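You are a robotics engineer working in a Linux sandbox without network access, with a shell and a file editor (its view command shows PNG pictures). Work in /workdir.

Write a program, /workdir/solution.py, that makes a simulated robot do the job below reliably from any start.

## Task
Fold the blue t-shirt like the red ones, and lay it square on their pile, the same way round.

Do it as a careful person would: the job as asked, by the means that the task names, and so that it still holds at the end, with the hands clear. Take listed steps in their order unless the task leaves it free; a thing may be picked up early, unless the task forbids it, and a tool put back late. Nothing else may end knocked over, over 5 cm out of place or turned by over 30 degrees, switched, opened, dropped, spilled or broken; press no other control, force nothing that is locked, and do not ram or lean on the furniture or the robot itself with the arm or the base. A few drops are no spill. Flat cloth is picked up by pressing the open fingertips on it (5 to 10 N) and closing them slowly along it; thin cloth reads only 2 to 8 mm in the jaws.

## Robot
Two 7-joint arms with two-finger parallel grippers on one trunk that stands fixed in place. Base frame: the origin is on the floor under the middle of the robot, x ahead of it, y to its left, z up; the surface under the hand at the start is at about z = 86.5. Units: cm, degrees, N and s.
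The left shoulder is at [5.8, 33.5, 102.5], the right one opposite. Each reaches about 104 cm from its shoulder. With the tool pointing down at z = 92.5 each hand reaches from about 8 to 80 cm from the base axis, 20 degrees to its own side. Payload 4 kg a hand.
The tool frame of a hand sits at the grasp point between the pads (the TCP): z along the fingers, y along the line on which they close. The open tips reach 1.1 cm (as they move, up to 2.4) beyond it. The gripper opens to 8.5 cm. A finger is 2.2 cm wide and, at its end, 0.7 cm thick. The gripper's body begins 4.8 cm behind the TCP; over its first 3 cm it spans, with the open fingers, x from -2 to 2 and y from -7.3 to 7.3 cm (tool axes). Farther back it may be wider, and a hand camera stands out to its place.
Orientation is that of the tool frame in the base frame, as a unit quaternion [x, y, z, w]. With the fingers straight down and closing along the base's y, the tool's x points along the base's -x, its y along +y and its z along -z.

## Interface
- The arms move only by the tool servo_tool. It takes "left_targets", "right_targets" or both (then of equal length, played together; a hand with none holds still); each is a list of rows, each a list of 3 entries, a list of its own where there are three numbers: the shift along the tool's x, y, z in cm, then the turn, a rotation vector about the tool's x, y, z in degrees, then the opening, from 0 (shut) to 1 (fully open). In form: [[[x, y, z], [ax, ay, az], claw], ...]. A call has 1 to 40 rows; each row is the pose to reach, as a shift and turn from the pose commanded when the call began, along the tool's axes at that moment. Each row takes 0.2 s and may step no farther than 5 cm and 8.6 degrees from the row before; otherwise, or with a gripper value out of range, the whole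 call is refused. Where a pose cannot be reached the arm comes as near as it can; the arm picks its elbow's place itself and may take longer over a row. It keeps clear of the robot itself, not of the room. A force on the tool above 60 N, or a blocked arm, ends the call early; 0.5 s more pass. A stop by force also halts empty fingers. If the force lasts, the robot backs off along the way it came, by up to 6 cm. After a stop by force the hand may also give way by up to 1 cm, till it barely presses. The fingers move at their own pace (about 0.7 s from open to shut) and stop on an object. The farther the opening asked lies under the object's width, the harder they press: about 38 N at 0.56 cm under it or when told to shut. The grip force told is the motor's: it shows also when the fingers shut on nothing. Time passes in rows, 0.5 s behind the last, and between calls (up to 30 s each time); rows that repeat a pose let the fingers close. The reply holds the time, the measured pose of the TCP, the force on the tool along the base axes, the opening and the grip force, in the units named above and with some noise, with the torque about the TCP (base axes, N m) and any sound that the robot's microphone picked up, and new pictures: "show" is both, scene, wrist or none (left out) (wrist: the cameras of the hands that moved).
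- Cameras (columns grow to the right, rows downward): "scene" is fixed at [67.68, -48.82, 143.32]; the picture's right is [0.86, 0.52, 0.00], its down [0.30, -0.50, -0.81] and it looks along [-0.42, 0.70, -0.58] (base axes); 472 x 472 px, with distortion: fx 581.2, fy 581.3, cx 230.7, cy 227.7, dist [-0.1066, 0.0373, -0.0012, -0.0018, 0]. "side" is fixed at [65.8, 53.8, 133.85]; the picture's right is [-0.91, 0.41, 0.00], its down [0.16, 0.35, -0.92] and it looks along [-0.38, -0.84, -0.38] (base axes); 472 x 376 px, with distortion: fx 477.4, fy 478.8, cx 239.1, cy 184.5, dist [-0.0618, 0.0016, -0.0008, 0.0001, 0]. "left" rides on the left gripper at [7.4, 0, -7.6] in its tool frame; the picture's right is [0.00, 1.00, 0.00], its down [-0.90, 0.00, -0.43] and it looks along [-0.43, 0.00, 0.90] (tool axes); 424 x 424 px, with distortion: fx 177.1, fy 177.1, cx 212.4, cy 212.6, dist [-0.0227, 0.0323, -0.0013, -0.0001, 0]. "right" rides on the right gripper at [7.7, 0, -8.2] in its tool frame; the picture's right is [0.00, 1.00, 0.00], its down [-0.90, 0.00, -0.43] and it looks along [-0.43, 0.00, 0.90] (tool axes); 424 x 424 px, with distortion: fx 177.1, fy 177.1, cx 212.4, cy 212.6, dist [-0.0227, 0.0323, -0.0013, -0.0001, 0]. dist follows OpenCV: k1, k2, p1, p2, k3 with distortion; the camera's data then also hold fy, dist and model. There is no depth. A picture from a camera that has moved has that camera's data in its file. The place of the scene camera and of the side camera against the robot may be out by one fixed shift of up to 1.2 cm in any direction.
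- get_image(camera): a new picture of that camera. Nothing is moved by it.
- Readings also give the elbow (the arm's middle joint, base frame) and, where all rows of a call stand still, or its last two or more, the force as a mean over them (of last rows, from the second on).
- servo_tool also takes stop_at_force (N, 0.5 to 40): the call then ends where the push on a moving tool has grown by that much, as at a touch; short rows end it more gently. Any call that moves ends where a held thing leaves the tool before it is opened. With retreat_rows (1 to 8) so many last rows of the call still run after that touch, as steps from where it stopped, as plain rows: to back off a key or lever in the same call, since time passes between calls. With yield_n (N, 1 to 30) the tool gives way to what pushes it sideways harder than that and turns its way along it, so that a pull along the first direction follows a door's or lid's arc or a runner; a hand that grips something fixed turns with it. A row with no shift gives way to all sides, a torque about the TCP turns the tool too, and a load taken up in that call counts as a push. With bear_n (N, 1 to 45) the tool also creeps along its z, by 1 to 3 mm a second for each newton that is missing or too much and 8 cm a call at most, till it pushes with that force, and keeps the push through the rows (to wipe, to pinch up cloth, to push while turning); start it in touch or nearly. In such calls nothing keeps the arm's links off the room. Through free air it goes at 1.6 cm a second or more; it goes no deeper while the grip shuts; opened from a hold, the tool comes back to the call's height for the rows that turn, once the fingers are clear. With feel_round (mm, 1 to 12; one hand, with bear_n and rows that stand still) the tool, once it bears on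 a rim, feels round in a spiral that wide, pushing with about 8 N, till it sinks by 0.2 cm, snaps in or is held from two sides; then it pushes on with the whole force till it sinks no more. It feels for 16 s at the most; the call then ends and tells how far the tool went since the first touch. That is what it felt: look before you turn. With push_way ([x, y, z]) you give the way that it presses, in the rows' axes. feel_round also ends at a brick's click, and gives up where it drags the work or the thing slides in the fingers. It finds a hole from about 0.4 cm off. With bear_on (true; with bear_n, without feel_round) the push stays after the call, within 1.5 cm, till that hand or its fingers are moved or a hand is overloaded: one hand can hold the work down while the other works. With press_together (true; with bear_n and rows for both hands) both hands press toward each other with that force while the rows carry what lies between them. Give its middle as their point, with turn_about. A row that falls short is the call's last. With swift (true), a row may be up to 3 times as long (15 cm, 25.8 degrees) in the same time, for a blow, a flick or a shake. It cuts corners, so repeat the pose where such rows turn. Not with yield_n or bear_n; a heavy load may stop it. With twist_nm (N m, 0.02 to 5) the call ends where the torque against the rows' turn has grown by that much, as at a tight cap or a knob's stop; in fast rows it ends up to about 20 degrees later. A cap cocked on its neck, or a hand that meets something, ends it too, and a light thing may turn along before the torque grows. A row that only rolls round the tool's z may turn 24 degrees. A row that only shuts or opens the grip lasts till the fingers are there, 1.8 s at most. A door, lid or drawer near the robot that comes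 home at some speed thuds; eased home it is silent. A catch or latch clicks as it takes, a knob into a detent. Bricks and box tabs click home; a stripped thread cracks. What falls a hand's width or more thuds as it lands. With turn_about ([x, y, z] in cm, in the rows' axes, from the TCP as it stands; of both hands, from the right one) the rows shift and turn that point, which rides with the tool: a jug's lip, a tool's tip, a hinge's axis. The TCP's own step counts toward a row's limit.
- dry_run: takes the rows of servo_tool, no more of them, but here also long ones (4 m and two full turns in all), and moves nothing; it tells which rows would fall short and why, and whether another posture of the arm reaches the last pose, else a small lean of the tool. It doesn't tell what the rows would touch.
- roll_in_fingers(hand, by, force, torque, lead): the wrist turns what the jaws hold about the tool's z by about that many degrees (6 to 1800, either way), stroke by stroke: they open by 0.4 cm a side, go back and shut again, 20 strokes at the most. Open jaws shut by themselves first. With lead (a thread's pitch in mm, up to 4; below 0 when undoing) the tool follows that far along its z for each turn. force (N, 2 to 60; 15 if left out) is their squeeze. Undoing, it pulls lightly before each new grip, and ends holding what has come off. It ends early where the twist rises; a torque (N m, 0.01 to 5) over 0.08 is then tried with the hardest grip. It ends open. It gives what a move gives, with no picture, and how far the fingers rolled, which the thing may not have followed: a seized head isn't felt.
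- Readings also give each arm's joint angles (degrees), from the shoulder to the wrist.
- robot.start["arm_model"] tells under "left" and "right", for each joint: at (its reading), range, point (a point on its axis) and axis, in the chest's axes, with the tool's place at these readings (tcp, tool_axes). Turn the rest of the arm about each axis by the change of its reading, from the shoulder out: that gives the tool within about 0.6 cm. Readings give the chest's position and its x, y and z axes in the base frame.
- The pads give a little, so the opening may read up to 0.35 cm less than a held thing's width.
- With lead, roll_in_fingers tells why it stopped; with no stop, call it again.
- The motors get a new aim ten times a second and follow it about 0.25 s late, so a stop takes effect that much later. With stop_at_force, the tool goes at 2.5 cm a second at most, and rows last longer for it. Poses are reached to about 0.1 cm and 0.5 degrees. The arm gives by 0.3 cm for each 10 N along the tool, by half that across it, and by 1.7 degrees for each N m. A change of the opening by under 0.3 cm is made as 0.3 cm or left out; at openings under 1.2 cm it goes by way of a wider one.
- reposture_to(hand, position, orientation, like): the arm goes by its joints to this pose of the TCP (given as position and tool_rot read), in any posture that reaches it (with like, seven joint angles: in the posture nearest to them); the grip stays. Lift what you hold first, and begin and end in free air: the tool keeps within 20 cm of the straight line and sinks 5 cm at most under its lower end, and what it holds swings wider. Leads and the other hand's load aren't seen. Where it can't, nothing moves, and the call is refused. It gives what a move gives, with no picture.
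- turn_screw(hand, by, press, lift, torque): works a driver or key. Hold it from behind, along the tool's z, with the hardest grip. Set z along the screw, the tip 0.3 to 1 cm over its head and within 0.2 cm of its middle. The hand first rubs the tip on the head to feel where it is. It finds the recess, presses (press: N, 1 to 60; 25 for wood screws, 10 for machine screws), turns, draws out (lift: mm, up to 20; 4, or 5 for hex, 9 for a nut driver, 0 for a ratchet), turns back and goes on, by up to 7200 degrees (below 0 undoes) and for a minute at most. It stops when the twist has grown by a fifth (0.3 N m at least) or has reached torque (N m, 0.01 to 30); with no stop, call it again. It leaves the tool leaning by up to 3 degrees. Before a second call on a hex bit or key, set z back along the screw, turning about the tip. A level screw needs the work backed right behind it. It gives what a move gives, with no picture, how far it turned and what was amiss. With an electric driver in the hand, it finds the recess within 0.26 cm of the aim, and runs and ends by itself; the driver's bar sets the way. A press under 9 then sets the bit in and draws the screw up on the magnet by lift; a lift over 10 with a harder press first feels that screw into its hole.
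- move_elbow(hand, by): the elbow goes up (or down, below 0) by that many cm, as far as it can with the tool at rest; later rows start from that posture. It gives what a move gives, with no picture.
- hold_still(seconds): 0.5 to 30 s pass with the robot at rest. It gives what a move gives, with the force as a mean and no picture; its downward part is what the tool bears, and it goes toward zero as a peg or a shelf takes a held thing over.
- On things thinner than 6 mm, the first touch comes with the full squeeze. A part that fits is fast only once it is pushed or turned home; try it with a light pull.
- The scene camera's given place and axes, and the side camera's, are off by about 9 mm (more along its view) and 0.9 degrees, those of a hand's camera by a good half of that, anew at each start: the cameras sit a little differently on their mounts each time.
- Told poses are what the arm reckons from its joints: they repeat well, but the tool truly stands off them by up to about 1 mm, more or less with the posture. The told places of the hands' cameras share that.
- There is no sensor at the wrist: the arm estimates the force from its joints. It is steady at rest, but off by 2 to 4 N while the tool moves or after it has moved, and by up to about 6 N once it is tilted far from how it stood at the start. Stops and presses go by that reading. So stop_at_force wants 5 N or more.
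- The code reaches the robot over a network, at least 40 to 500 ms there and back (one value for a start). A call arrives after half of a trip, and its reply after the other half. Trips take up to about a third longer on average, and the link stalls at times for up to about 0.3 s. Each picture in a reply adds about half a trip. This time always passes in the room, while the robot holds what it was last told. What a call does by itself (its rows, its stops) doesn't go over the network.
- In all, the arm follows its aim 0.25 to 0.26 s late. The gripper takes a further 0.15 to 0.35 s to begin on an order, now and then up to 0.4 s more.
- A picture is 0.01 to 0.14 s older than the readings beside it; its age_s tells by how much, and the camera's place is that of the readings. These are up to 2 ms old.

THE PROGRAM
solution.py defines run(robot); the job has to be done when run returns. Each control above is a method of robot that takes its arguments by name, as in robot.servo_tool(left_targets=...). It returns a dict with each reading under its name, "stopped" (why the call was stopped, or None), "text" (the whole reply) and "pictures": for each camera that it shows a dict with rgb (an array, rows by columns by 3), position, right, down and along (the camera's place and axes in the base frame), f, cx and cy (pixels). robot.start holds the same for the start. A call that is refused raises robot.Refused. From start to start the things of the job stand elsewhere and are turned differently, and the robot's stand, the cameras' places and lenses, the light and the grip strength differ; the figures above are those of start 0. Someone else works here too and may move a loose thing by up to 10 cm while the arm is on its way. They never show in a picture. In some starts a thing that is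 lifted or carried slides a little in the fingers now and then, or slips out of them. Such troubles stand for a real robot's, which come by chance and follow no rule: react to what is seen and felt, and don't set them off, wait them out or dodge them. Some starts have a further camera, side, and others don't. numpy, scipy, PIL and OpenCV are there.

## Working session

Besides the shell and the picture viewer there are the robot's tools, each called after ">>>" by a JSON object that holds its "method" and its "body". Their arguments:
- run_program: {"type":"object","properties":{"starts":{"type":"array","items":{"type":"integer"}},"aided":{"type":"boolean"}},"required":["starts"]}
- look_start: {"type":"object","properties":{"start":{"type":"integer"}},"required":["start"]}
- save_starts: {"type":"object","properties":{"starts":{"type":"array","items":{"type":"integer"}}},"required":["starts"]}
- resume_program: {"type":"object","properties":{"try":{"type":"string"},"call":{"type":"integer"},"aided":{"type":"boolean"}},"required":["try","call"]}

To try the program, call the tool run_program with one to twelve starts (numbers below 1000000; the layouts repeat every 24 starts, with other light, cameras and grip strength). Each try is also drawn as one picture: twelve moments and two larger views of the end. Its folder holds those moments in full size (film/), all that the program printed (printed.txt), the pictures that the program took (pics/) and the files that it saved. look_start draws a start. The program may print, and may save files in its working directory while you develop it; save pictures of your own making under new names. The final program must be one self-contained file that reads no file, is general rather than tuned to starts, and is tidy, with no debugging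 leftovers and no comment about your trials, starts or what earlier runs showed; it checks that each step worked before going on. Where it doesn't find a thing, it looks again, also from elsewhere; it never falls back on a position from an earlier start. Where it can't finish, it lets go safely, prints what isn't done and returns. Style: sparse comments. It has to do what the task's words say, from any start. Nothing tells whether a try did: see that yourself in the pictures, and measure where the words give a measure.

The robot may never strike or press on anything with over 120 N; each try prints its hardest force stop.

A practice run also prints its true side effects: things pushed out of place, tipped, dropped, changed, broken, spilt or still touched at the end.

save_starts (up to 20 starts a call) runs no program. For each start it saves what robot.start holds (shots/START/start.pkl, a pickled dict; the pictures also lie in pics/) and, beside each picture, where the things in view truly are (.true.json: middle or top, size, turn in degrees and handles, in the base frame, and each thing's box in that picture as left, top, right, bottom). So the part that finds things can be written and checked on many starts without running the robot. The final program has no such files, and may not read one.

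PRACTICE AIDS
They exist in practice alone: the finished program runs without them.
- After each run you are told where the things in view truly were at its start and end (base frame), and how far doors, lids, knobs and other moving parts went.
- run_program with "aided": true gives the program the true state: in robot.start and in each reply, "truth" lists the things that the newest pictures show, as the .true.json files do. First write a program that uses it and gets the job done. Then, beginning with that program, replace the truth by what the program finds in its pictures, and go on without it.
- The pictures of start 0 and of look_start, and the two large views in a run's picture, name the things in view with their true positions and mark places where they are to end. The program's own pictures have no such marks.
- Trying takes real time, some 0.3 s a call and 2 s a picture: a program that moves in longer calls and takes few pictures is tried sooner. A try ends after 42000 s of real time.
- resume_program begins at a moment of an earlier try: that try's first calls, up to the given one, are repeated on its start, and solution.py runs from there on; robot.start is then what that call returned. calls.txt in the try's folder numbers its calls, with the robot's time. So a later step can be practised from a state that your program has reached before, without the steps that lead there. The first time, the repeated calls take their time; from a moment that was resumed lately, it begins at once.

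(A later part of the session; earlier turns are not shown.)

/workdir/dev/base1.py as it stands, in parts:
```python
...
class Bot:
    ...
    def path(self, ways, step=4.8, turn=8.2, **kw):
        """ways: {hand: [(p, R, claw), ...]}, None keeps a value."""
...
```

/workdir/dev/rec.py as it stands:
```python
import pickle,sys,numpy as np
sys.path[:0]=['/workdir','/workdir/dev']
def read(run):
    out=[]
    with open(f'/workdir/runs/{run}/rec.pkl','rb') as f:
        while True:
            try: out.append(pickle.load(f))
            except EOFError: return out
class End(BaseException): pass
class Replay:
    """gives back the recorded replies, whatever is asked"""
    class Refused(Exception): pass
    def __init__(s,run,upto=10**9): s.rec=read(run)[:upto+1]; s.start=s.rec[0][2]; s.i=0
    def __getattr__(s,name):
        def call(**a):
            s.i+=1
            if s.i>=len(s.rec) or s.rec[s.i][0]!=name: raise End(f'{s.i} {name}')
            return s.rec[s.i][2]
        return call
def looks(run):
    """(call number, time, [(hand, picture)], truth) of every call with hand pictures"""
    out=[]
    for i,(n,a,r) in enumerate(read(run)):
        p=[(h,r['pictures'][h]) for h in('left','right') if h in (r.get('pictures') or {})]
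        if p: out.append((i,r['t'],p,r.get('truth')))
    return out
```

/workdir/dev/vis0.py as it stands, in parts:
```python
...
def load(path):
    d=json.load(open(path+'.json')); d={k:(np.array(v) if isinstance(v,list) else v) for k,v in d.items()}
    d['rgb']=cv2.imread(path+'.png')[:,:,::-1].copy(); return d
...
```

View /workdir/tmp/a.png

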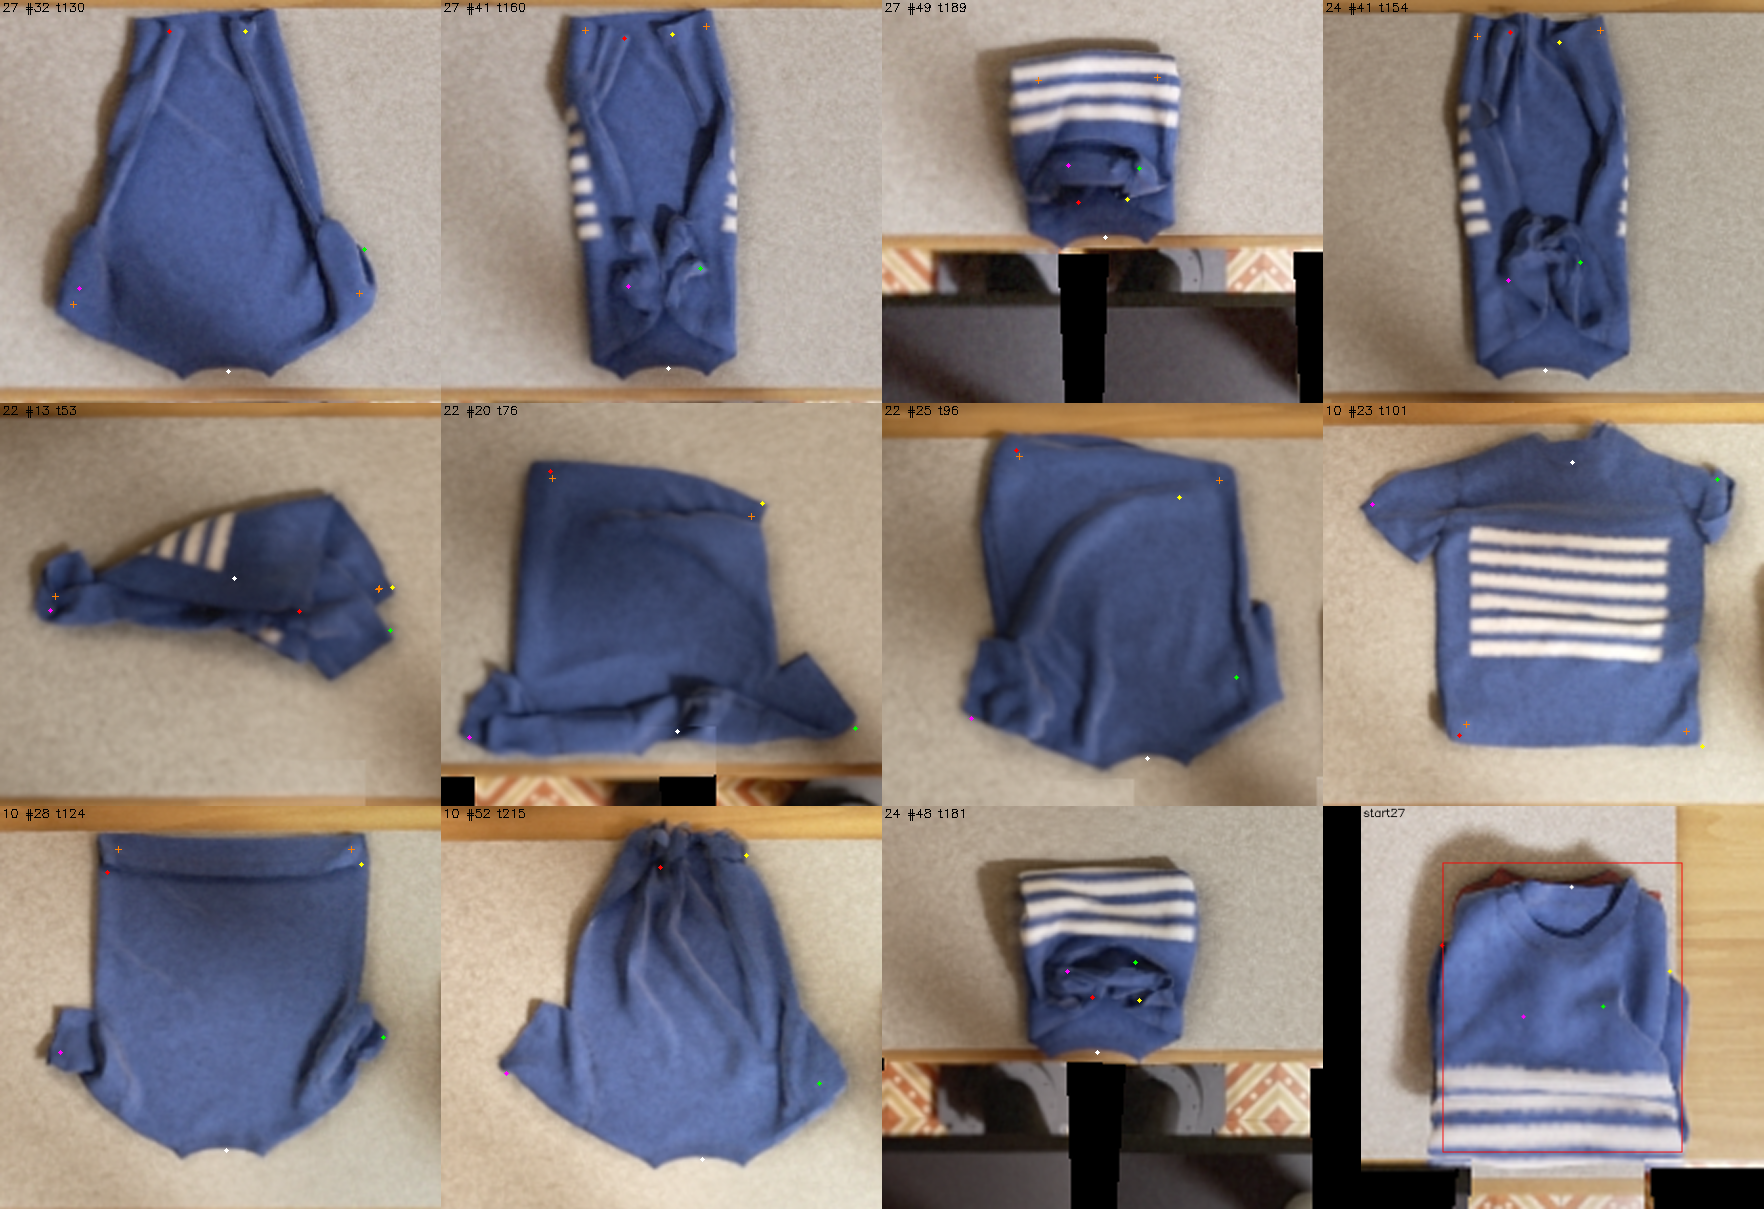

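```bash
cd /workdir; python3 - <<'E'
import sys;sys.path[:0]=['dev']
import rec,json,glob,numpy as np
for run in ('011_start24','011_start27','011_start10'):
    last=None
    for i,(n,a,r) in enumerate(rec.read(run)):
        for t in r.get('truth') or []:
            if 'red t' in t['name'] and t['centre'][2]>89 and t['centre']!=last: print(run,i,r['t'],t['centre']);last=t['centre']
R=rec.read('011_start27')
for i in (23,41,49,56): print(i,[{k:v for k,v in t.items() if k not in('own_corners','box','neck')} for t in R[i][2]['truth'] if 'blue' in t['name']][:1])
print([t for t in R[56][2]['truth'] if 'red t' in t['name']][:1])
R=rec.read('011_start24');print(R[49][2]['text'][:900])
for s in range(24):
    T={(t['name'][:10],tuple(t['centre'])) for f in glob.glob(f'shots/{s}/pics/*.true.json') for t in json.load(open(f))['things'] if ('red t' in t['name'] and t['centre'][2]>89) or 'blue' in t['name'] or 'top left' in t['name']}
    print(s,sorted((n[:5],c[:2]) for n,c in T),end='; ' if s%2==0 else '\n')
E
grep -h SHORT runs/011_start24/log.txt runs/011_start10/log.txt | cut -c1-30,200-460 | head -8
```

```text
011_start24 4 21.1 [60.5, -58.7, 89.6]
011_start27 2 16.0 [45.2, -53.9, 89.6]
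011_start10 0 0.0 [47.0, -4.0, 89.6]
23 [{'name': 'small blue t-shirt', 'centre': [51.2, -0.9, 87.0], 'corners': [[37.9, 18.3, 88.3], [38.0, -19.6, 87.5], [73.7, -15.2, 86.7], [73.1, 14.7, 86.7]], 'top_z': 89.9, 'lies_open': 0.9}]
41 [{'name': 'small blue t-shirt', 'centre': [52.2, -0.9, 87.3], 'corners': [[32.9, 6.7, 87.2], [34.0, -10.7, 87.2], [75.0, -7.6, 86.9], [73.9, 9.2, 87.6]], 'top_z': 90.3, 'lies_open': 0.54}]
49 [{'name': 'small blue t-shirt', 'centre': [41.8, -1.4, 87.9], 'corners': [[30.3, 6.5, 87.1], [31.6, -10.9, 87.1], [50.8, -11.0, 89.4], [50.0, 8.8, 88.3]], 'top_z': 91.8, 'lies_open': 0.28}]
56 [{'name': 'small blue t-shirt', 'centre': [41.9, -53.4, 92.1], 'corners': [[33.4, -44.0, 92.7], [33.4, -62.9, 93.2], [55.6, -59.8, 90.8], [54.1, -45.8, 90.7]], 'top_z': 95.2, 'lies_open': 0.3}]
[{'name': 'folded red t-shirt', 'centre': [45.2, -53.9, 89.6], 'size': [18.9, 22.9, 2.1], 'yaw': -89.0, 'tilt': 0, 'foot_top_z': [88.6, 90.7]}]
t: 185.7
left_position: [53.96, 3.8, 96.06]
left_tool_rot: [0.703, -0.572, 0.329, 0.265]
left_wrist_force: [0.5, 0.5, -1.0]
left_torque: [0.0, -0.13, -0.09]
left_opening: 4.72
left_grip_force: 0.0
left_joint angles: [-18.0, 37.4, -39.0, 104.1, -46.8, 32.1, 105.5]
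left_elbow: [29.82, 41.41, 136.22]
right_position: [54.22, -14.02, 96.4]
right_tool_rot: [0.71, 0.686, 0.111, -0.109]
right_wrist_force: [1.5, 1.3, 1.3]
right_torque: [-0.22, 0.38, 0.1]
right_opening: 4.68
right_grip_force: 0.1
right_joint angles: [154.9, -40.6, 120.3, 87.6, 20.7, 61.7, 54.5]
right_elbow: [30.99, -43.11, 134.8]
left joints allow a turn about the tool's z of: [170.0, -300.0]
right joints allow a turn about the tool's z of: [250.0, -150.0]
the left upper arm leant on something, up to 24 N
chest position: [0.01, -0.02, 102.48]
chest axes: [[1.0, 0.0, 0.0], [0.0, 1.0, 0.0], [0.0, 0.0, 1.0]]
stops so far: 1
stopped i
0 [('small', (54.0, -6.5))]; 1 [('folde', (39.5, -9.0)), ('small', (47.8, 44.2))]
2 [('small', (59.3, 6.6))]; 3 [('small', (48.2, 3.1))]
4 [('folde', (41.8, -8.1)), ('small', (45.0, 52.6))]; 5 [('folde', (41.6, -37.9)), ('small', (40.7, 21.2))]
6 [('small', (42.4, -5.9))]; 7 [('small', (58.6, 7.2))]
8 [('small', (56.5, 1.7)), ('top l', (56.8, -7.5))]; 9 [('small', (51.3, -3.5))]
10 [('folde', (47.0, -4.0)), ('small', (48.5, 58.7))]; 11 [('folde', (50.1, -8.7)), ('small', (48.7, 50.3))]
12 [('small', (58.8, 6.4))]; 13 [('folde', (39.5, -59.0)), ('small', (46.3, -6.3)), ('top l', (41.8, -12.5))]
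14 [('folde', (44.5, -9.0)), ('small', (44.3, 50.5))]; 15 [('folde', (39.4, -38.8)), ('small', (41.1, 13.5)), ('top l', (41.8, 7.5))]
16 [('folde', (43.8, -4.0)), ('small', (52.7, 58.3))]; 17 [('folde', (44.8, -33.4)), ('small', (50.6, 26.4))]
18 [('small', (57.6, -4.8)), ('top l', (51.8, -12.5))]; 19 [('small', (54.8, -5.8)), ('top l', (51.8, -12.5))]
20 [('small', (53.8, -7.1))]; 21 [('small', (55.0, 2.4)), ('top l', (51.8, -12.5))]
22 [('folde', (54.5, -14.0)), ('small', (60.2, 38.3))]; 23 [('small', (52.6, 17.4))]
54 servo_tool t 207.2 real 262RT ees) right joints allow a turn about the tool's z of: [300.0, -50.0] chest position: [0.01, -0.03, 102.48] chest axes: [[1.0, 0.0001, 0.0], [-0.0001, 1.0, 0.0001], [0.0, -0.0001, 1.0]] stops so far: 1
55 servo_tool t 209.1 real 267ORT m and 0.0 degrees) right joints allow a turn about the tool's z of: [290.0, -50.0] chest position: [0.01, -0.02, 102.48] chest axes: [[1.0, 0.0, 0.0], [0.0, 1.0, 0.0], [0.0, 0.0, 1.0]] stops so far: 1
57 servo_tool t 219.1 real 273ORT f: [190.0, -160.0] right joints allow a turn about the tool's z of: [90.0, -250.0] chest position: [0.01, -0.02, 102.48] chest axes: [[1.0, 0.0, 0.0], [0.0, 1.0, 0.0], [0.0, 0.0, 1.0]] stops so far: 1
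62 servo_tool t 237.1 real 296RT  and 1.0 degrees) right joints allow a turn about the tool's z of: [120.0, -230.0] chest position: [0.01, -0.02, 102.48] chest axes: [[1.0, 0.0, 0.0], [0.0, 1.0, 0.0], [0.0, 0.0, 1.0]] stops so far: 1
63 servo_tool t 239.0 real 299T  and 0.0 degrees) right joints allow a turn about the tool's z of: [120.0, -230.0] chest position: [0.01, -0.02, 102.48] chest axes: [[1.0, 0.0, 0.0], [0.0, 1.0, 0.0], [0.0, 0.0, 1.0]] stops so far: 1
72 servo_tool t 270.0 real 342RT  and 1.0 degrees) right joints allow a turn about the tool's z of: [120.0, -230.0] chest position: [0.01, -0.02, 102.48] chest axes: [[1.0, 0.0, 0.0], [0.0, 1.0, 0.0], [0.0, 0.0, 1.0]] stops so far: 1
73 servo_tool t 272.1 real 346RT  and 0.0 degrees) right joints allow a turn about the tool's z of: [110.0, -230.0] chest position: [0.01, -0.02, 102.48] chest axes: [[1.0, 0.0, 0.0], [0.0, 1.0, 0.0], [0.0, 0.0, 1.0]] stops so far: 1
75 servo_tool t 278.7 real 348HORT : [190.0, -160.0] right joints allow a turn about the tool's z of: [120.0, -230.0] chest position: [0.01, -0.02, 102.48] chest axes: [[1.0, 0.0, 0.0], [0.0, 1.0, 0.0], [0.0, 0.0, 1.0]] stops so far: 1
```

```bash
cd /workdir; ls; ls src dev runs; wc -l src/*.py; cat build.sh; cat src/p0*.py src/p1*.py
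```

```text
__pycache__
build.sh
dev
final.py
pics
runs
shots
solution.py
src
start0
tmp
dev:
base0.py
base1.py
dry.txt
e1.py
e2.py
e3.py
e4.py
e5.py
e6.py
e7.py
fin.py
fk.py
fk2.py
kin.py
lib.py
logs.py
mont.py
orth.py
rec.py
see.py
tail.py
vis0.py
vis1.py
zoom.py

runs:
003_start1
004_start1
005_start23
005_start3
005_start8
005_start9
006_start9
007_start9
008_start0
008_start13
008_start18
008_start2
008_start23
008_start3
008_start6
008_start7
008_start8
008_start9
009_start2
010_start10
010_start22
010_start24
010_start47
011_start10
011_start22
011_start24
011_start27

src:
p0.py
p1.py
p2.py
p3.py
p4.py
   53 src/p0.py
  221 src/p1.py
  135 src/p2.py
  210 src/p3.py
  361 src/p4.py
  980 total
#!/bin/sh
cd /workdir
cat src/p0.py src/p1.py src/p2.py src/p3.py src/p4.py > final.py
if [ "$1" = final ]; then cp final.py solution.py; else cat final.py dev/tail.py > solution.py; fi
python3 -m py_compile solution.py
"""Spread the blue t-shirt, fold it like the red ones and lay it on their pile."""
import re

import cv2
import numpy as np
from scipy import ndimage as ndi
from scipy.optimize import least_squares, minimize
from scipy.spatial.transform import Rotation

HANDS = ("left", "right")
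SIDE = {"left": 1, "right": -1}
SHOULDER = {h: np.array([5.8, 33.5 * SIDE[h], 102.5]) for h in HANDS}
TABLE = 86.5


class GiveUp(Exception):
    """The job can't be finished."""


class Mishap(Exception):
    """A step went wrong; a new look tells how to go on."""


def vec(*a):
    return np.array(a, float)


def at(xy, z):
    return vec(xy[0], xy[1], z)


def norm(v):
    return float(np.linalg.norm(v))


def unit(v):
    return v / max(norm(v), 1e-9)


def wrap(a):
    return (a + 180.0) % 360.0 - 180.0


def heading(v):
    return np.degrees(np.arctan2(v[1], v[0]))


def toward(a):
    return vec(np.cos(np.radians(a)), np.sin(np.radians(a)))


def leftward(v):
    return vec(-v[1], v[0])


# ---------------------------------------------------------------- seeing

CELL = 0.25
GX, GY = np.meshgrid(np.arange(10, 100, CELL), np.arange(-100, 100, CELL), indexing="ij")


def points(mask):
    return np.stack([GX[mask], GY[mask]], -1)


def sample(field, p):
    index = (p[..., 0] - GX[0, 0]) / CELL, (p[..., 1] - GY[0, 0]) / CELL
    return ndi.map_coordinates(field.astype(np.float32), index, order=1)


def morph(mask, op, radius):
    n = 2 * int(round(radius / CELL)) + 1
    return cv2.morphologyEx(mask.astype(np.uint8), op, cv2.getStructuringElement(cv2.MORPH_ELLIPSE, (n, n))) > 0


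def largest(mask):
    label, _ = ndi.label(mask)
    return label == 1 + np.argmax(np.bincount(label.ravel(), minlength=2)[1:])


def area(mask):
    return mask.sum() * CELL ** 2


def outline(mask):
    found, _ = cv2.findContours(mask.astype(np.uint8), cv2.RETR_EXTERNAL, cv2.CHAIN_APPROX_NONE)
    j, i = max(found, key=len)[:, 0].T
    return np.stack([GX[i, j], GY[i, j]], -1)


def camera(pic, fix):
    axes = np.array([pic["right"], pic["down"], pic["along"]]).T
    return pic["position"] + axes @ fix[:3], axes @ Rotation.from_rotvec(fix[3:], degrees=True).as_matrix()


class View:
    """A hand camera's picture laid on a level plane, its colours taken relative to the mat's."""

    def __init__(self, pic, fix, z):
        eye, axes = camera(pic, fix)
        x, y, depth = np.moveaxis((np.stack([GX, GY, np.full_like(GX, z)], -1) - eye) @ axes, -1, 0)
        x, y = x / np.maximum(depth, 1e-3), y / np.maximum(depth, 1e-3)
        k1, k2, p1, p2, k3 = pic.get("dist", np.zeros(5))
        r2 = np.minimum(x * x + y * y, 9.0)
        gain = 1 + r2 * (k1 + r2 * (k2 + r2 * k3))
        u = pic["cx"] + pic["f"] * (x * gain + 2 * p1 * x * y + p2 * (r2 + 2 * x * x))
        v = pic["cy"] + pic.get("fy", pic["f"]) * (y * gain + p1 * (r2 + 2 * y * y) + 2 * p2 * x * y)
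        past_fingers = (y < 0.08) | ((np.abs(x) < 0.22) & (y < 0.55))
        self.seen = (depth > 0) & (u > 1) & (u < pic["rgb"].shape[1] - 2) & (v > 1) & past_fingers
        self.slant = np.hypot(GX - eye[0], GY - eye[1]) / (eye[2] - z)
        self.rgb = cv2.remap(pic["rgb"].astype(np.float32), u.astype(np.float32), v.astype(np.float32), cv2.INTER_LINEAR) + 3
        r, g, b = np.moveaxis(cv2.GaussianBlur(self.rgb, (0, 0), 1.5), -1, 0)
        warm = (r - b) / (r + b)
        grey = self.seen & (self.slant < 1.0) & (g > 45) & (warm > -0.06) & (warm < 0.24)
        r, g, b = np.moveaxis(self.rgb / np.median(self.rgb[grey if grey.sum() > 200 else self.seen], 0), -1, 0)
        self.blue = (b - r) / (b + r + 0.04)
        self.red = (r - 2 * g + b) / (r + g + b + 0.06) * (r > b)
        self.light = g

    def speckle(self):
        g = np.log(self.rgb.sum(-1))
        g = cv2.GaussianBlur(g, (0, 0), 0.7) - cv2.GaussianBlur(g, (0, 0), 3)
        mat = self.seen & (np.abs(self.blue) < 0.1) & (self.slant < 1.3) & (self.light > 0.4)
        return np.clip(g, -0.06, 0.06), morph(mat, cv2.MORPH_ERODE, 1.0)


def match_speckle(a, b, half=20, search=16):
    """Rows of x, y in the first view and x, y of the same patch of mat in the second."""
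    rows, wide = [], half + search
    both = ndi.minimum_filter(a[1] & b[1], 2 * half + 1)
    both[:wide] = both[-wide:] = both[:, :wide] = both[:, -wide:] = False
    for i, j in np.argwhere(both[::half, ::half]) * half:
        c = cv2.matchTemplate(b[0][i - wide:i + wide + 1, j - wide:j + wide + 1],
                              a[0][i - half:i + half + 1, j - half:j + half + 1], cv2.TM_CCOEFF_NORMED)
        k, l = np.unravel_index(c.argmax(), c.shape)
        if 0 < min(k, l) and max(k, l) < 2 * search and c.max() > c.mean() + 4.5 * c.std():
            peak = [n - search + 0.5 * (s[0] - s[2]) / (s[0] - 2 * s[1] + s[2] - 1e-9)
                    for n, s in ((k, c[k - 1:k + 2, l]), (l, c[k, l - 1:l + 2]))]
            rows.append((GX[i, j], GY[i, j], GX[i, j] + CELL * peak[0], GY[i, j] + CELL * peak[1]))
    return np.array(rows)


class Eyes:
    """Learns how the hand cameras sit on their mounts by making their views of the mat agree."""

    def __init__(self):
        self.fix = np.zeros(12)
        self.shots, self.links = [], []

    def learn(self, pics):
        if len(self.shots) >= 16:
            return
        for h, pic in pics.items():
            shot = (h, pic, View(pic, np.zeros(6), TABLE).speckle())
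            for other in self.shots:
                rows = match_speckle(shot[2], other[2])
                if len(rows):
                    self.links.append((shot, other, rows))
            self.shots.append(shot)
        if self.links:
            for loss, scale in (("soft_l1", 0.3), ("cauchy", 0.1)):
                self.fix = least_squares(self.mismatch, self.fix, loss=loss, f_scale=scale).x

    def mismatch(self, fix):
        def place(shot, xy):
            told_eye, told_axes = camera(shot[1], np.zeros(6))
            eye, axes = camera(shot[1], fix[:6] if shot[0] == "left" else fix[6:])
            ray = (np.c_[xy, np.full(len(xy), TABLE)] - told_eye) @ told_axes @ axes.T
            return eye[:2] + ray[:, :2] * (TABLE - eye[2]) / ray[:, 2:]
        errors = [(place(a, rows[:, :2]) - place(b, rows[:, 2:])).ravel() for a, b, rows in self.links]
        return np.concatenate(errors + [0.1 * fix])

    def views(self, shots, z):
        return [View(pic, self.fix[:6] if h == "left" else self.fix[6:], z) for h, pic in shots]


def merged(views, name):
    weight = np.array([v.seen / (0.3 + v.slant ** 2) ** 4 for v in views])
    field = sum(w * getattr(v, name) for w, v in zip(weight, views)) / np.maximum(weight.sum(0), 1e-12)
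    return field.astype(np.float32)


def find_mat(views, inside):
    """Near, far, right and left edge of the mat round a point on it; nan where one isn't seen."""
    seen = np.any([v.seen for v in views], 0)
    blue = merged(views, "blue")
    bare = morph(seen & (blue < 0.12) & (merged(views, "red") < 0.1), cv2.MORPH_ERODE, 0.5)
    edges = []
    for axis, grid in enumerate((GX, GY)):
        band = np.abs(GY - inside[1]) < 30 if axis == 0 else (GX > edges[0] + 2) & (GX < edges[1] - 2)
        line = grid[:, 0] if axis == 0 else grid[0]
        for sign in (-1, 1):
            inner, outer = np.roll(blue, 3 * sign, axis), np.roll(blue, -3 * sign, axis)
            valid = band & np.roll(bare, 3 * sign, axis) & np.roll(seen, -3 * sign, axis)
            step = np.where(valid & (inner > -0.25) & (outer < -0.15), np.clip(inner - outer, 0, 0.3), 0)
            count = valid.sum(1 - axis)
            score = step.sum(1 - axis) / np.maximum(count, 1) * (count * CELL > 12) * (sign * (line - inside[axis]) > 0)
            strong, n = ndi.label(score > 0.08)
            first = strong == (1 if sign > 0 else n)
            edges.append(np.average(line[first], weights=score[first] ** 2) if n else np.nan)
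    return np.array(edges)


class Cloth:
    """The blue shirt, or the red pile, as seen from above."""

    def __init__(self, views, dye="blue", within=True):
        blue, self.light = merged(views, "blue"), merged(views, "light")
        dyed = morph((blue > 0.19 if dye == "blue" else merged(views, "red") > 0.06) & within, cv2.MORPH_OPEN, 0.3)
        body = largest(morph(dyed, cv2.MORPH_CLOSE, 1.8))
        beside = morph(body, cv2.MORPH_DILATE, 2.0)
        around = morph(body, cv2.MORPH_DILATE, 5.0) & ~beside & (np.abs(blue) < 0.1) & (self.light > 0)
        bright = self.light > 1.17 * (np.percentile(self.light[around], 80) if around.any() else 1.0)
        white = morph(beside & ~dyed & bright & (blue > -0.1) & within, cv2.MORPH_OPEN, 0.3)
        self.mask = ndi.binary_fill_holes(largest(body | morph(body & dyed | white, cv2.MORPH_CLOSE, 0.8) & beside))
        self.stripes = morph(morph(self.mask, cv2.MORPH_ERODE, 0.5) & ~dyed & (blue < 0.12), cv2.MORPH_OPEN, 0.3)
        self.print = morph(morph(self.stripes, cv2.MORPH_CLOSE, 1.5), cv2.MORPH_OPEN, 1.0)
        self.found = area(self.mask) > 100
        if self.found:
            self.points, self.edge = points(self.mask), outline(self.mask)
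            self.centre = self.points.mean(0)

    def around(self, p, radius):
        return np.linalg.norm(self.points - p, axis=1) < radius

    def farthest(self, direction, among=None):
        p = self.edge if among is None or not among.any() else self.edge[among]
        reach = p @ direction
        return p[reach > reach.max() - 0.4].mean(0)

    def corner(self, guess, outward, radius=4.5):
        gap = np.linalg.norm(self.edge - guess, axis=1)
        return self.farthest(outward, gap < max(radius, gap.min() + 2))

    def inward(self, p, radius=4.5):
        near = self.points[self.around(p, radius)]
        return unit((near.mean(0) if len(near) else self.centre) - p)

    def free_corner(self, shunned=()):
        """The square, smooth, outlying corner of a crumpled garment: a cuff's or the hem's."""
        shade = np.log(self.light[self.mask] + 1e-3)
        core = morph(self.mask, cv2.MORPH_ERODE, 0.5)[self.mask]

        def flaw(p):
            fill = self.around(p, 3.0).sum() * CELL ** 2 / (9 * np.pi)
            patch = shade[core & self.around(p, 3.5)]
            rough = patch.std() if len(patch) > 9 else 1.0
            outlying = min(norm(p - self.centre), 11.0)
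            return abs(fill - 0.28) + 0.7 * rough - 0.02 * outlying + any(norm(p - q) < 4 for q in shunned)
        return min(self.edge, key=flaw)


class Box:
    """The rectangle that a folded garment fills; up is its direction nearest to the robot's x."""

    def __init__(self, cloth):
        angle = cv2.minAreaRect(cloth.edge.astype(np.float32))[2]
        self.up = toward((angle + 45) % 90 - 45)
        self.left = leftward(self.up)
        axes = np.array([self.up, self.left])
        local = cloth.points @ axes.T
        share = 0.03
        low, high = np.quantile(local, [share, 1 - share], axis=0)
        self.size = (high - low) / (1 - 2 * share)
        self.centre = (high + low) / 2 @ axes
        self.length = np.ptp(local[:, 0]) + CELL
        self.overhang = (np.abs(local - (high + low) / 2) - self.size / 2).max()
        self.fill = area(cloth.mask) / self.size.prod()

    def place(self, along, across):
        return self.centre + along * self.up + across * self.left

    def covers(self, p, margin=0.0):
        return bool(np.all(np.abs(np.array([self.up, self.left]) @ (p[:2] - self.centre)) < self.size / 2 + margin))
```

```bash
cd /workdir; cat src/p2*.py src/p3*.py
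```

```text
# ---------------------------------------------------------------- the shirt's pattern

# Half of the flat shirt as (along from the hem, across from the middle), and the print on its front.
HEM, ARMPIT, CUFF, SEAM, NECK = vec(0, 16), vec(25.4, 16), vec(32.3, 24.8), vec(39.3, 14), vec(43.3, 5.2)
TORSO = [HEM, ARMPIT, SEAM, NECK, vec(42, 0)]
SLEEVE = [ARMPIT, vec(24.4, 20), CUFF, SEAM]
PRINT = [vec(11.5, 12.3), vec(27, 12.3)]
MIDDLE = vec(22, 0)
PATCH = np.stack(np.meshgrid(np.arange(-40, 40, 0.5), np.arange(-40, 40, 0.5), indexing="ij"), -1).astype(np.float32)


def sided(p, side):
    return p * vec(1, side)


def drawn(*halves):
    image = np.zeros((640, 640), np.uint8)
    for half in halves:
        ring = np.array(half + [sided(p, -1) for p in half[::-1]])
        cv2.fillPoly(image, [np.round((ring - MIDDLE + 40.2) * 8).astype(np.int32)[:, ::-1]], 255)
    return cv2.resize(image.astype(np.float32) / 255, (160, 160), interpolation=cv2.INTER_AREA)


PATTERN = np.dstack([drawn(TORSO), drawn(TORSO, SLEEVE), drawn(PRINT)])


class Pose:
    """Where the pattern lies: its hem's middle, the way to the collar and the way to its left as seen from above."""

    def __init__(self, origin, up, left=None):
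        self.origin, self.up = origin, up
        self.left = leftward(up) if left is None else left

    def world(self, p):
        return self.origin + p[0] * self.up + p[1] * self.left

    def local(self, p):
        return (p - self.origin) @ np.array([self.up, self.left]).T

    def mirrored(self, point, normal):
        flip = np.eye(2) - 2 * np.outer(normal, normal)
        return Pose(point + flip @ (self.origin - point), flip @ self.up, flip @ self.left)

    def render(self, centre):
        start = (self.local(centre - 40) - MIDDLE + 40) * 2
        warp = vec((self.left[1], self.left[0], start[1]), (self.up[1], self.up[0], start[0]))
        return cv2.warpAffine(PATTERN, warp, (160, 160), flags=cv2.INTER_LINEAR | cv2.WARP_INVERSE_MAP)


def misfit(model, mask):
    """Cells where the torso is missing or cloth lies outside the pattern; sleeves curl, so they count less."""
    return np.maximum(mask - model[..., 1], 0) + (1 - mask) * (0.7 * model[..., 0] + 0.3 * model[..., 1])


def polish(cost, guesses, steps):
    tries = [minimize(cost, g, method="Nelder-Mead",
                      options={"initial_simplex": np.vstack([g, g + np.diag(steps)]), "xatol": 0.1, "fatol": 0.3})
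             for g in guesses]
    return min(tries, key=lambda t: t.fun).x


class Flat:
    """The shirt taken as lying open, at least at its hem. Errors are areas in cm2."""

    def __init__(self, cloth):
        centre, spot = cloth.centre, PATCH + cloth.centre
        mask, printed = sample(cloth.mask, spot), sample(cloth.print, spot)
        self.face_up = area(cloth.print) > 120

        def pose(x):
            return Pose(centre + x[:2] - MIDDLE[0] * toward(x[2]), toward(x[2]))

        def errors(x):
            p = pose(x)
            model = p.render(centre)
            wrong = misfit(model, mask) + 0.5 * np.abs(printed - self.face_up * model[..., 2])
            low = spot @ p.up < p.origin @ p.up + 21
            return wrong[low].sum() / 4, wrong[~low].sum() / 4

        def cost(x):
            low, high = errors(x)
            return low + 0.4 * high

        guesses = sorted((np.r_[shift * toward(a), a] for a in range(0, 360, 10) for shift in (0, 4)), key=cost)
        best = polish(cost, guesses[:6], [2, 2, 6])
        self.pose = pose(best)
        self.hem_error, self.top_error = errors(best)


class Doubled:
    """The shirt taken as folded once along a long side of its outline."""

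    def __init__(self, cloth):
        centre = cloth.centre
        mask = sample(cloth.mask, PATCH + centre)

        def poses(x):
            pose = Pose(centre + x[:2] - MIDDLE[0] * toward(x[2]), toward(x[2]))
            return pose, pose.mirrored(centre + x[4] * toward(x[3]), toward(x[3]))

        def model(x):
            kept = np.clip((x[4] - PATCH @ toward(x[3]).astype(np.float32)) * 2 + 0.5, 0, 1)[..., None]
            return np.maximum(*[p.render(centre) for p in poses(x)]) * kept

        def cost(x):
            return misfit(model(x), mask).sum() / 4

        guesses = []
        for a, offset in self.long_sides(cloth.edge - centre):
            normal, along = toward(a), leftward(toward(a))
            for turn in range(0, 360, 10):
                for depth in (0, 4, 8):
                    x = np.r_[(offset - depth) * normal, turn, a, offset]
                    shape = model(x)[..., 1]
                    x[:2] -= along * (shape * (PATCH @ along)).sum() / shape.sum()
                    guesses.append(x)
        best = polish(cost, sorted(guesses, key=cost)[:6], [2, 2, 6, 4, 1.5])
        self.error = cost(best)
        self.cuffs = []
        for side in (1, -1):
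            pose = min(poses(best), key=lambda p: p.world(sided(CUFF, side)) @ toward(best[3]))
            tip = pose.world(sided(CUFF, side))
            self.cuffs.append((tip, unit(tip - pose.world(sided(vec(30, 12), side)))))

    @staticmethod
    def long_sides(edge):
        hull = cv2.approxPolyDP(cv2.convexHull(edge.astype(np.float32)), 2.5, True)[:, 0]
        sides = sorted(zip(hull, np.roll(hull, 1, 0)), key=lambda s: -norm(s[0] - s[1]))[:2]
        for a, b in sides:
            normal = unit(leftward(b - a))
            normal *= np.sign(a @ normal)
            for turn in (-6, 0, 6):
                yield heading(normal) + turn, a @ normal - 2.0


# ---------------------------------------------------------------- the arms

TIP = 2.45
UPPER_ARM, FOREARM, WRIST = 42.1, 31.4, 31.0
# Balls that cover a hand (camera, gripper, wrist): x, y, z in the tool frame, and radius.
BULK = np.array([[10, 4, -9.5, 1.2], [10, -4, -9.5, 1.2], [0, 4, -8, 3.2], [0, -4, -8, 3.2],
                 [0, 0, -16, 4.7], [0, 0, -WRIST, 6]])
LEANS = np.stack(np.meshgrid(*[np.arange(-110, 111, 2.5)] * 2), -1).reshape(-1, 2)
UPRIGHT = vec(0, 0)
UP = vec(0, 0, 1)
BITE = 0.45


def tool_axes(yaw, lean):
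    """The camera at heading yaw, the fingers tipped from straight down by lean, a level vector in degrees."""
    lean = np.asarray(lean, float)
    tipped = Rotation.from_rotvec(np.stack([lean[..., 1], -lean[..., 0], 0 * lean[..., 0]], -1), degrees=True)
    turned = Rotation.from_rotvec(np.multiply.outer(yaw, UP), degrees=True)
    return (tipped * turned).as_matrix() @ np.diag([1.0, -1.0, -1.0])


def yaw_and_lean(axes):
    lean = unit(axes[:2, 2]) * np.degrees(np.arccos(np.clip(-axes[2, 2], -1, 1)))
    return -heading(axes[:, 0] @ tool_axes(0.0, lean)), lean


def high_elbow(arm):
    """The highest place of the elbow, given the wrist's; both from the shoulder."""
    d = np.linalg.norm(arm, axis=-1, keepdims=True)
    along = np.minimum((UPPER_ARM ** 2 - FOREARM ** 2 + d * d) / (2 * d), UPPER_ARM)
    up = UP - arm * arm[..., 2:] / d ** 2
    return arm * along / d + up / np.linalg.norm(up, axis=-1, keepdims=True) * np.sqrt(UPPER_ARM ** 2 - along ** 2)


class Rig:
    """Moves the hands. A pose is (place of the shut fingertips, tool axes, opening)."""

    def __init__(self, robot):
        self.robot, self.state = robot, dict(robot.start)
        self.claw = dict.fromkeys(HANDS, 1.0)
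        self.yaw = dict.fromkeys(HANDS, 0.0)
        self.wall = 75.0

    def call(self, name, **args):
        reply = getattr(self.robot, name)(**args)
        self.state.update(reply)
        return reply

    def axes(self, h):
        return Rotation.from_quat(self.state[h + "_tool_rot"]).as_matrix()

    def tip(self, h):
        return self.state[h + "_position"] + TIP * self.axes(h)[:, 2]

    def holds(self, h):
        return self.claw[h] == 0 and self.state[h + "_opening"] > 0.1

    def strain(self, h, tip, axes, other=None):
        """How far, in cm, poses go past the arm's reach or into the wall, the table or the other hand's half."""
        balls = tip + np.einsum("nij,kj->nki", axes, BULK[:, :3] - TIP * UP)
        arm = balls[:, -1] - SHOULDER[h]
        span = np.linalg.norm(arm, axis=1)
        forearm = arm - high_elbow(arm)
        bend = np.arccos(np.clip((forearm * axes[:, :, 2]).sum(1) / np.linalg.norm(forearm, axis=1), -1, 1))
        excess = [span - 70.5, 31 - span, (np.degrees(bend) - 110) / 2, 15 - balls[:, -1, 0],
                  5 * (balls[..., 0] + BULK[:, 3] - self.wall).max(1),
                  5 * (TABLE + 1.5 + BULK[:, 3] - balls[..., 2]).max(1)]
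        if other is not None:
            excess.append(((balls - (tip + other) / 2)[..., :2] @ unit((other - tip)[:2]) + BULK[:, 3]).max(1))
        return np.maximum(excess, 0).sum(0)

    def lean_for(self, h, tip, yaw, lean=UPRIGHT, other=None):
        leans = np.vstack([lean, LEANS])
        cost = 100 * self.strain(h, tip, tool_axes(yaw, leans), other) + np.linalg.norm(leans - lean, axis=1)
        return leans[cost.argmin()]

    def pose(self, h, tip, yaw, claw, lean=UPRIGHT, other=None):
        return tip, tool_axes(yaw, self.lean_for(h, tip, yaw, lean, other)), claw

    def grip(self, h, tip, closing, lean=UPRIGHT, other=None):
        """Cost, yaw and axes of the best pose that has both fingertips level and closes near the given heading."""
        swing, tilt = (g.ravel() for g in np.meshgrid(np.arange(-130, 131, 5.0), np.arange(-40, 56, 2.5)))
        yaw = heading(tip - SHOULDER[h]) + swing
        leans = (tilt * toward(yaw)).T
        axes = tool_axes(yaw, leans)
        off = (yaw - closing) % 180 - 90
        cost = (20 * self.strain(h, tip, axes, other) + (off / 20) ** 2 + (swing / 90) ** 2
                + ((leans - lean) ** 2).sum(1) / 25 ** 2)
        best = cost.argmin()
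        return cost[best], yaw[best], axes[best]

    def play(self, rows, show="none", **options):
        """Sends rows of poses; a move that ends early goes on only if nothing was hit or lost."""
        held = [h for h in rows if self.holds(h)]
        count, done = len(next(iter(rows.values()))), 0
        while done < count:
            batch, targets = min(40, count - done), {}
            for h in rows:
                start, axes = vec(*self.state[h + "_position"]), self.axes(h)
                targets[h + "_targets"] = [
                    [((tip - TIP * a[:, 2] - start) @ axes).tolist(),
                     Rotation.from_matrix(axes.T @ a).as_rotvec(degrees=True).tolist(), float(claw)]
                    for tip, a, claw in rows[h][done:done + batch]]
            try:
                reply = self.call("servo_tool", show=show if done + batch == count else "none", **targets, **options)
            except self.robot.Refused as why:
                raise Mishap(f"a move was refused: {why}")
            row = re.search(r"row (\d+)", reply["stopped"] or "")
            done += min(int(row.group(1)), batch) if row else batch
            for h in rows:
                self.claw[h] = rows[h][done - 1][2]
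            if reply["stopped"]:
                if "left the tool" not in reply["stopped"] or not all(self.holds(h) or self.claw[h] for h in held):
                    raise Mishap(reply["stopped"])
                if done < count:
                    return self.move({h: rows[h][done:] for h in rows}, show=show, **options)
        return reply

    def move(self, ways, step=4.7, **options):
        """Takes the hands, in step with each other, through lists of poses."""
        last = {h: (self.tip(h), self.axes(h)) for h in ways}
        rows = {h: [] for h in ways}
        for k in range(max(map(len, ways.values()))):
            legs = {}
            for h, way in ways.items():
                (tip, axes, claw), (old_tip, old_axes) = way[min(k, len(way) - 1)], last[h]
                legs[h] = tip - old_tip, Rotation.from_matrix(old_axes.T @ axes).as_rotvec(), claw
            count = int(max(max((norm(d) + TIP * norm(turn)) / step, np.degrees(norm(turn)) / 8.2)
                            for d, turn, _ in legs.values())) + 1
            for h, (d, turn, claw) in legs.items():
                tip, axes = last[h]
                rows[h] += [(tip + u * d, axes @ Rotation.from_rotvec(u * turn).as_matrix(), claw)
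                            for u in np.arange(1, count + 1) / count]
                last[h] = rows[h][-1][:2]
        return self.play(rows, **options)

    def shifted(self, h, shift, claw):
        yaw, lean = yaw_and_lean(self.axes(h))
        return self.pose(h, self.tip(h) + shift, yaw, claw, lean)

    def cleared(self, h):
        """The hand's pose, raised if need be to pass over what lies on the table."""
        short = TABLE + 10 - self.tip(h)[2]
        return self.shifted(h, (short + 1) * UP, self.claw[h]) if short > 0 else (self.tip(h), self.axes(h), self.claw[h])

    def home(self, h):
        """Turns the hand camera outward, where it stays clear of the table when the tool leans to reach."""
        tip = vec(40, 22 * SIDE[h], 118)
        out = heading(tip - SHOULDER[h])
        axes = self.pose(h, tip, out, 1.0)[1]
        self.call("reposture_to", hand=h, position=(tip - TIP * axes[:, 2]).tolist(),
                  orientation=Rotation.from_matrix(axes).as_quat().tolist(), like=[-SIDE[h] * out, 10, 0, 75, 0, 95, 0])

    def raise_elbows(self):
        for h in HANDS:
            arm = self.tip(h) - (TIP + WRIST) * self.axes(h)[:, 2] - SHOULDER[h]
            sag = (SHOULDER[h] + high_elbow(arm))[2] - self.state[h + "_elbow"][2]
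            if sag > 5:
                self.call("move_elbow", hand=h, by=float(sag - 1))

    def pinch(self, spots, idle=None, leans=None, claw=BITE):
        """Pinches up cloth at {hand: (point on the surface, closing heading)} while the idle hand goes its way."""
        ways, goals = dict(idle or {}), {}
        for h, (point, closing) in spots.items():
            other = next((spots[k][0] for k in spots if k != h), None)
            cost, self.yaw[h], axes = self.grip(h, point, closing, (leans or {}).get(h, UPRIGHT), other)
            if cost > 80:
                raise Mishap("the cloth is out of reach there")
            goals[h] = point + 1.1 * abs(axes[2, 0]) * UP, axes
            above = self.pose(h, point + 11 * UP, self.yaw[h], claw, yaw_and_lean(axes)[1], other)
            ways[h] = [self.cleared(h), above, (goals[h][0] + 2.5 * UP, axes, claw)]
        self.move(ways)
        for depth in (0.0, 0.25):
            empty = [h for h in spots if not self.holds(h)]
            if depth and empty:
                self.move({h: [(goals[h][0] + UP, goals[h][1], claw)] * 5 for h in empty})
            if empty:
                self.play({h: self.closing_rows(goals[h][0] - depth * UP, goals[h][1], claw) for h in empty})
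        if not all(self.holds(h) for h in spots):
            raise Mishap("the fingers shut on nothing")

    @staticmethod
    def closing_rows(tip, axes, claw):
        # The slight rocking keeps the rows short, so the fingers close at an even, slow pace.
        heights = (1.2, 0.4, 0.1, -0.13, -0.08, -0.03, 0, 0, 0, 0, 0, 0)
        shares = (1, 1, 1, 1, 0.8, 0.6, 0.4, 0.2, 0, 0, 0, 0)
        return [(tip + z * UP + 0.15 * (i % 2) * axes[:, 0], axes, claw * share)
                for i, (z, share) in enumerate(zip(heights, shares))]

    def carry(self, paths, turn=0.0, leans=None, **options):
        """Takes held cloth along {hand: [fingertip places]}, the wrists turning with it."""
        ways = {}
        for h, path in paths.items():
            other = next((paths[k] for k in paths if k != h), [None] * len(path))
            self.yaw[h] += turn
            wanted = leans[h] if leans else [UPRIGHT] * len(path)
            ways[h] = [self.pose(h, p, self.yaw[h], 0.0, lean, q) for p, q, lean in zip(path, other, wanted)]
        self.move(ways, **options)
        if not all(self.holds(h) for h in paths):
            raise Mishap("the cloth slipped out of the fingers")

    def release(self, wipes, claw=BITE):
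        """Opens the hands and draws each off along its level wipe, then up."""
        ways = {}
        for h, wipe in wipes.items():
            ways[h] = [self.shifted(h, at(u * wipe, z), claw)
                       for u, z in ((0, 0), (0.02, 0), (0.2, 0), (0.45, 0), (0.7, 0), (1, 0.5), (1, 4), (1, 12))]
        self.move(ways)
```

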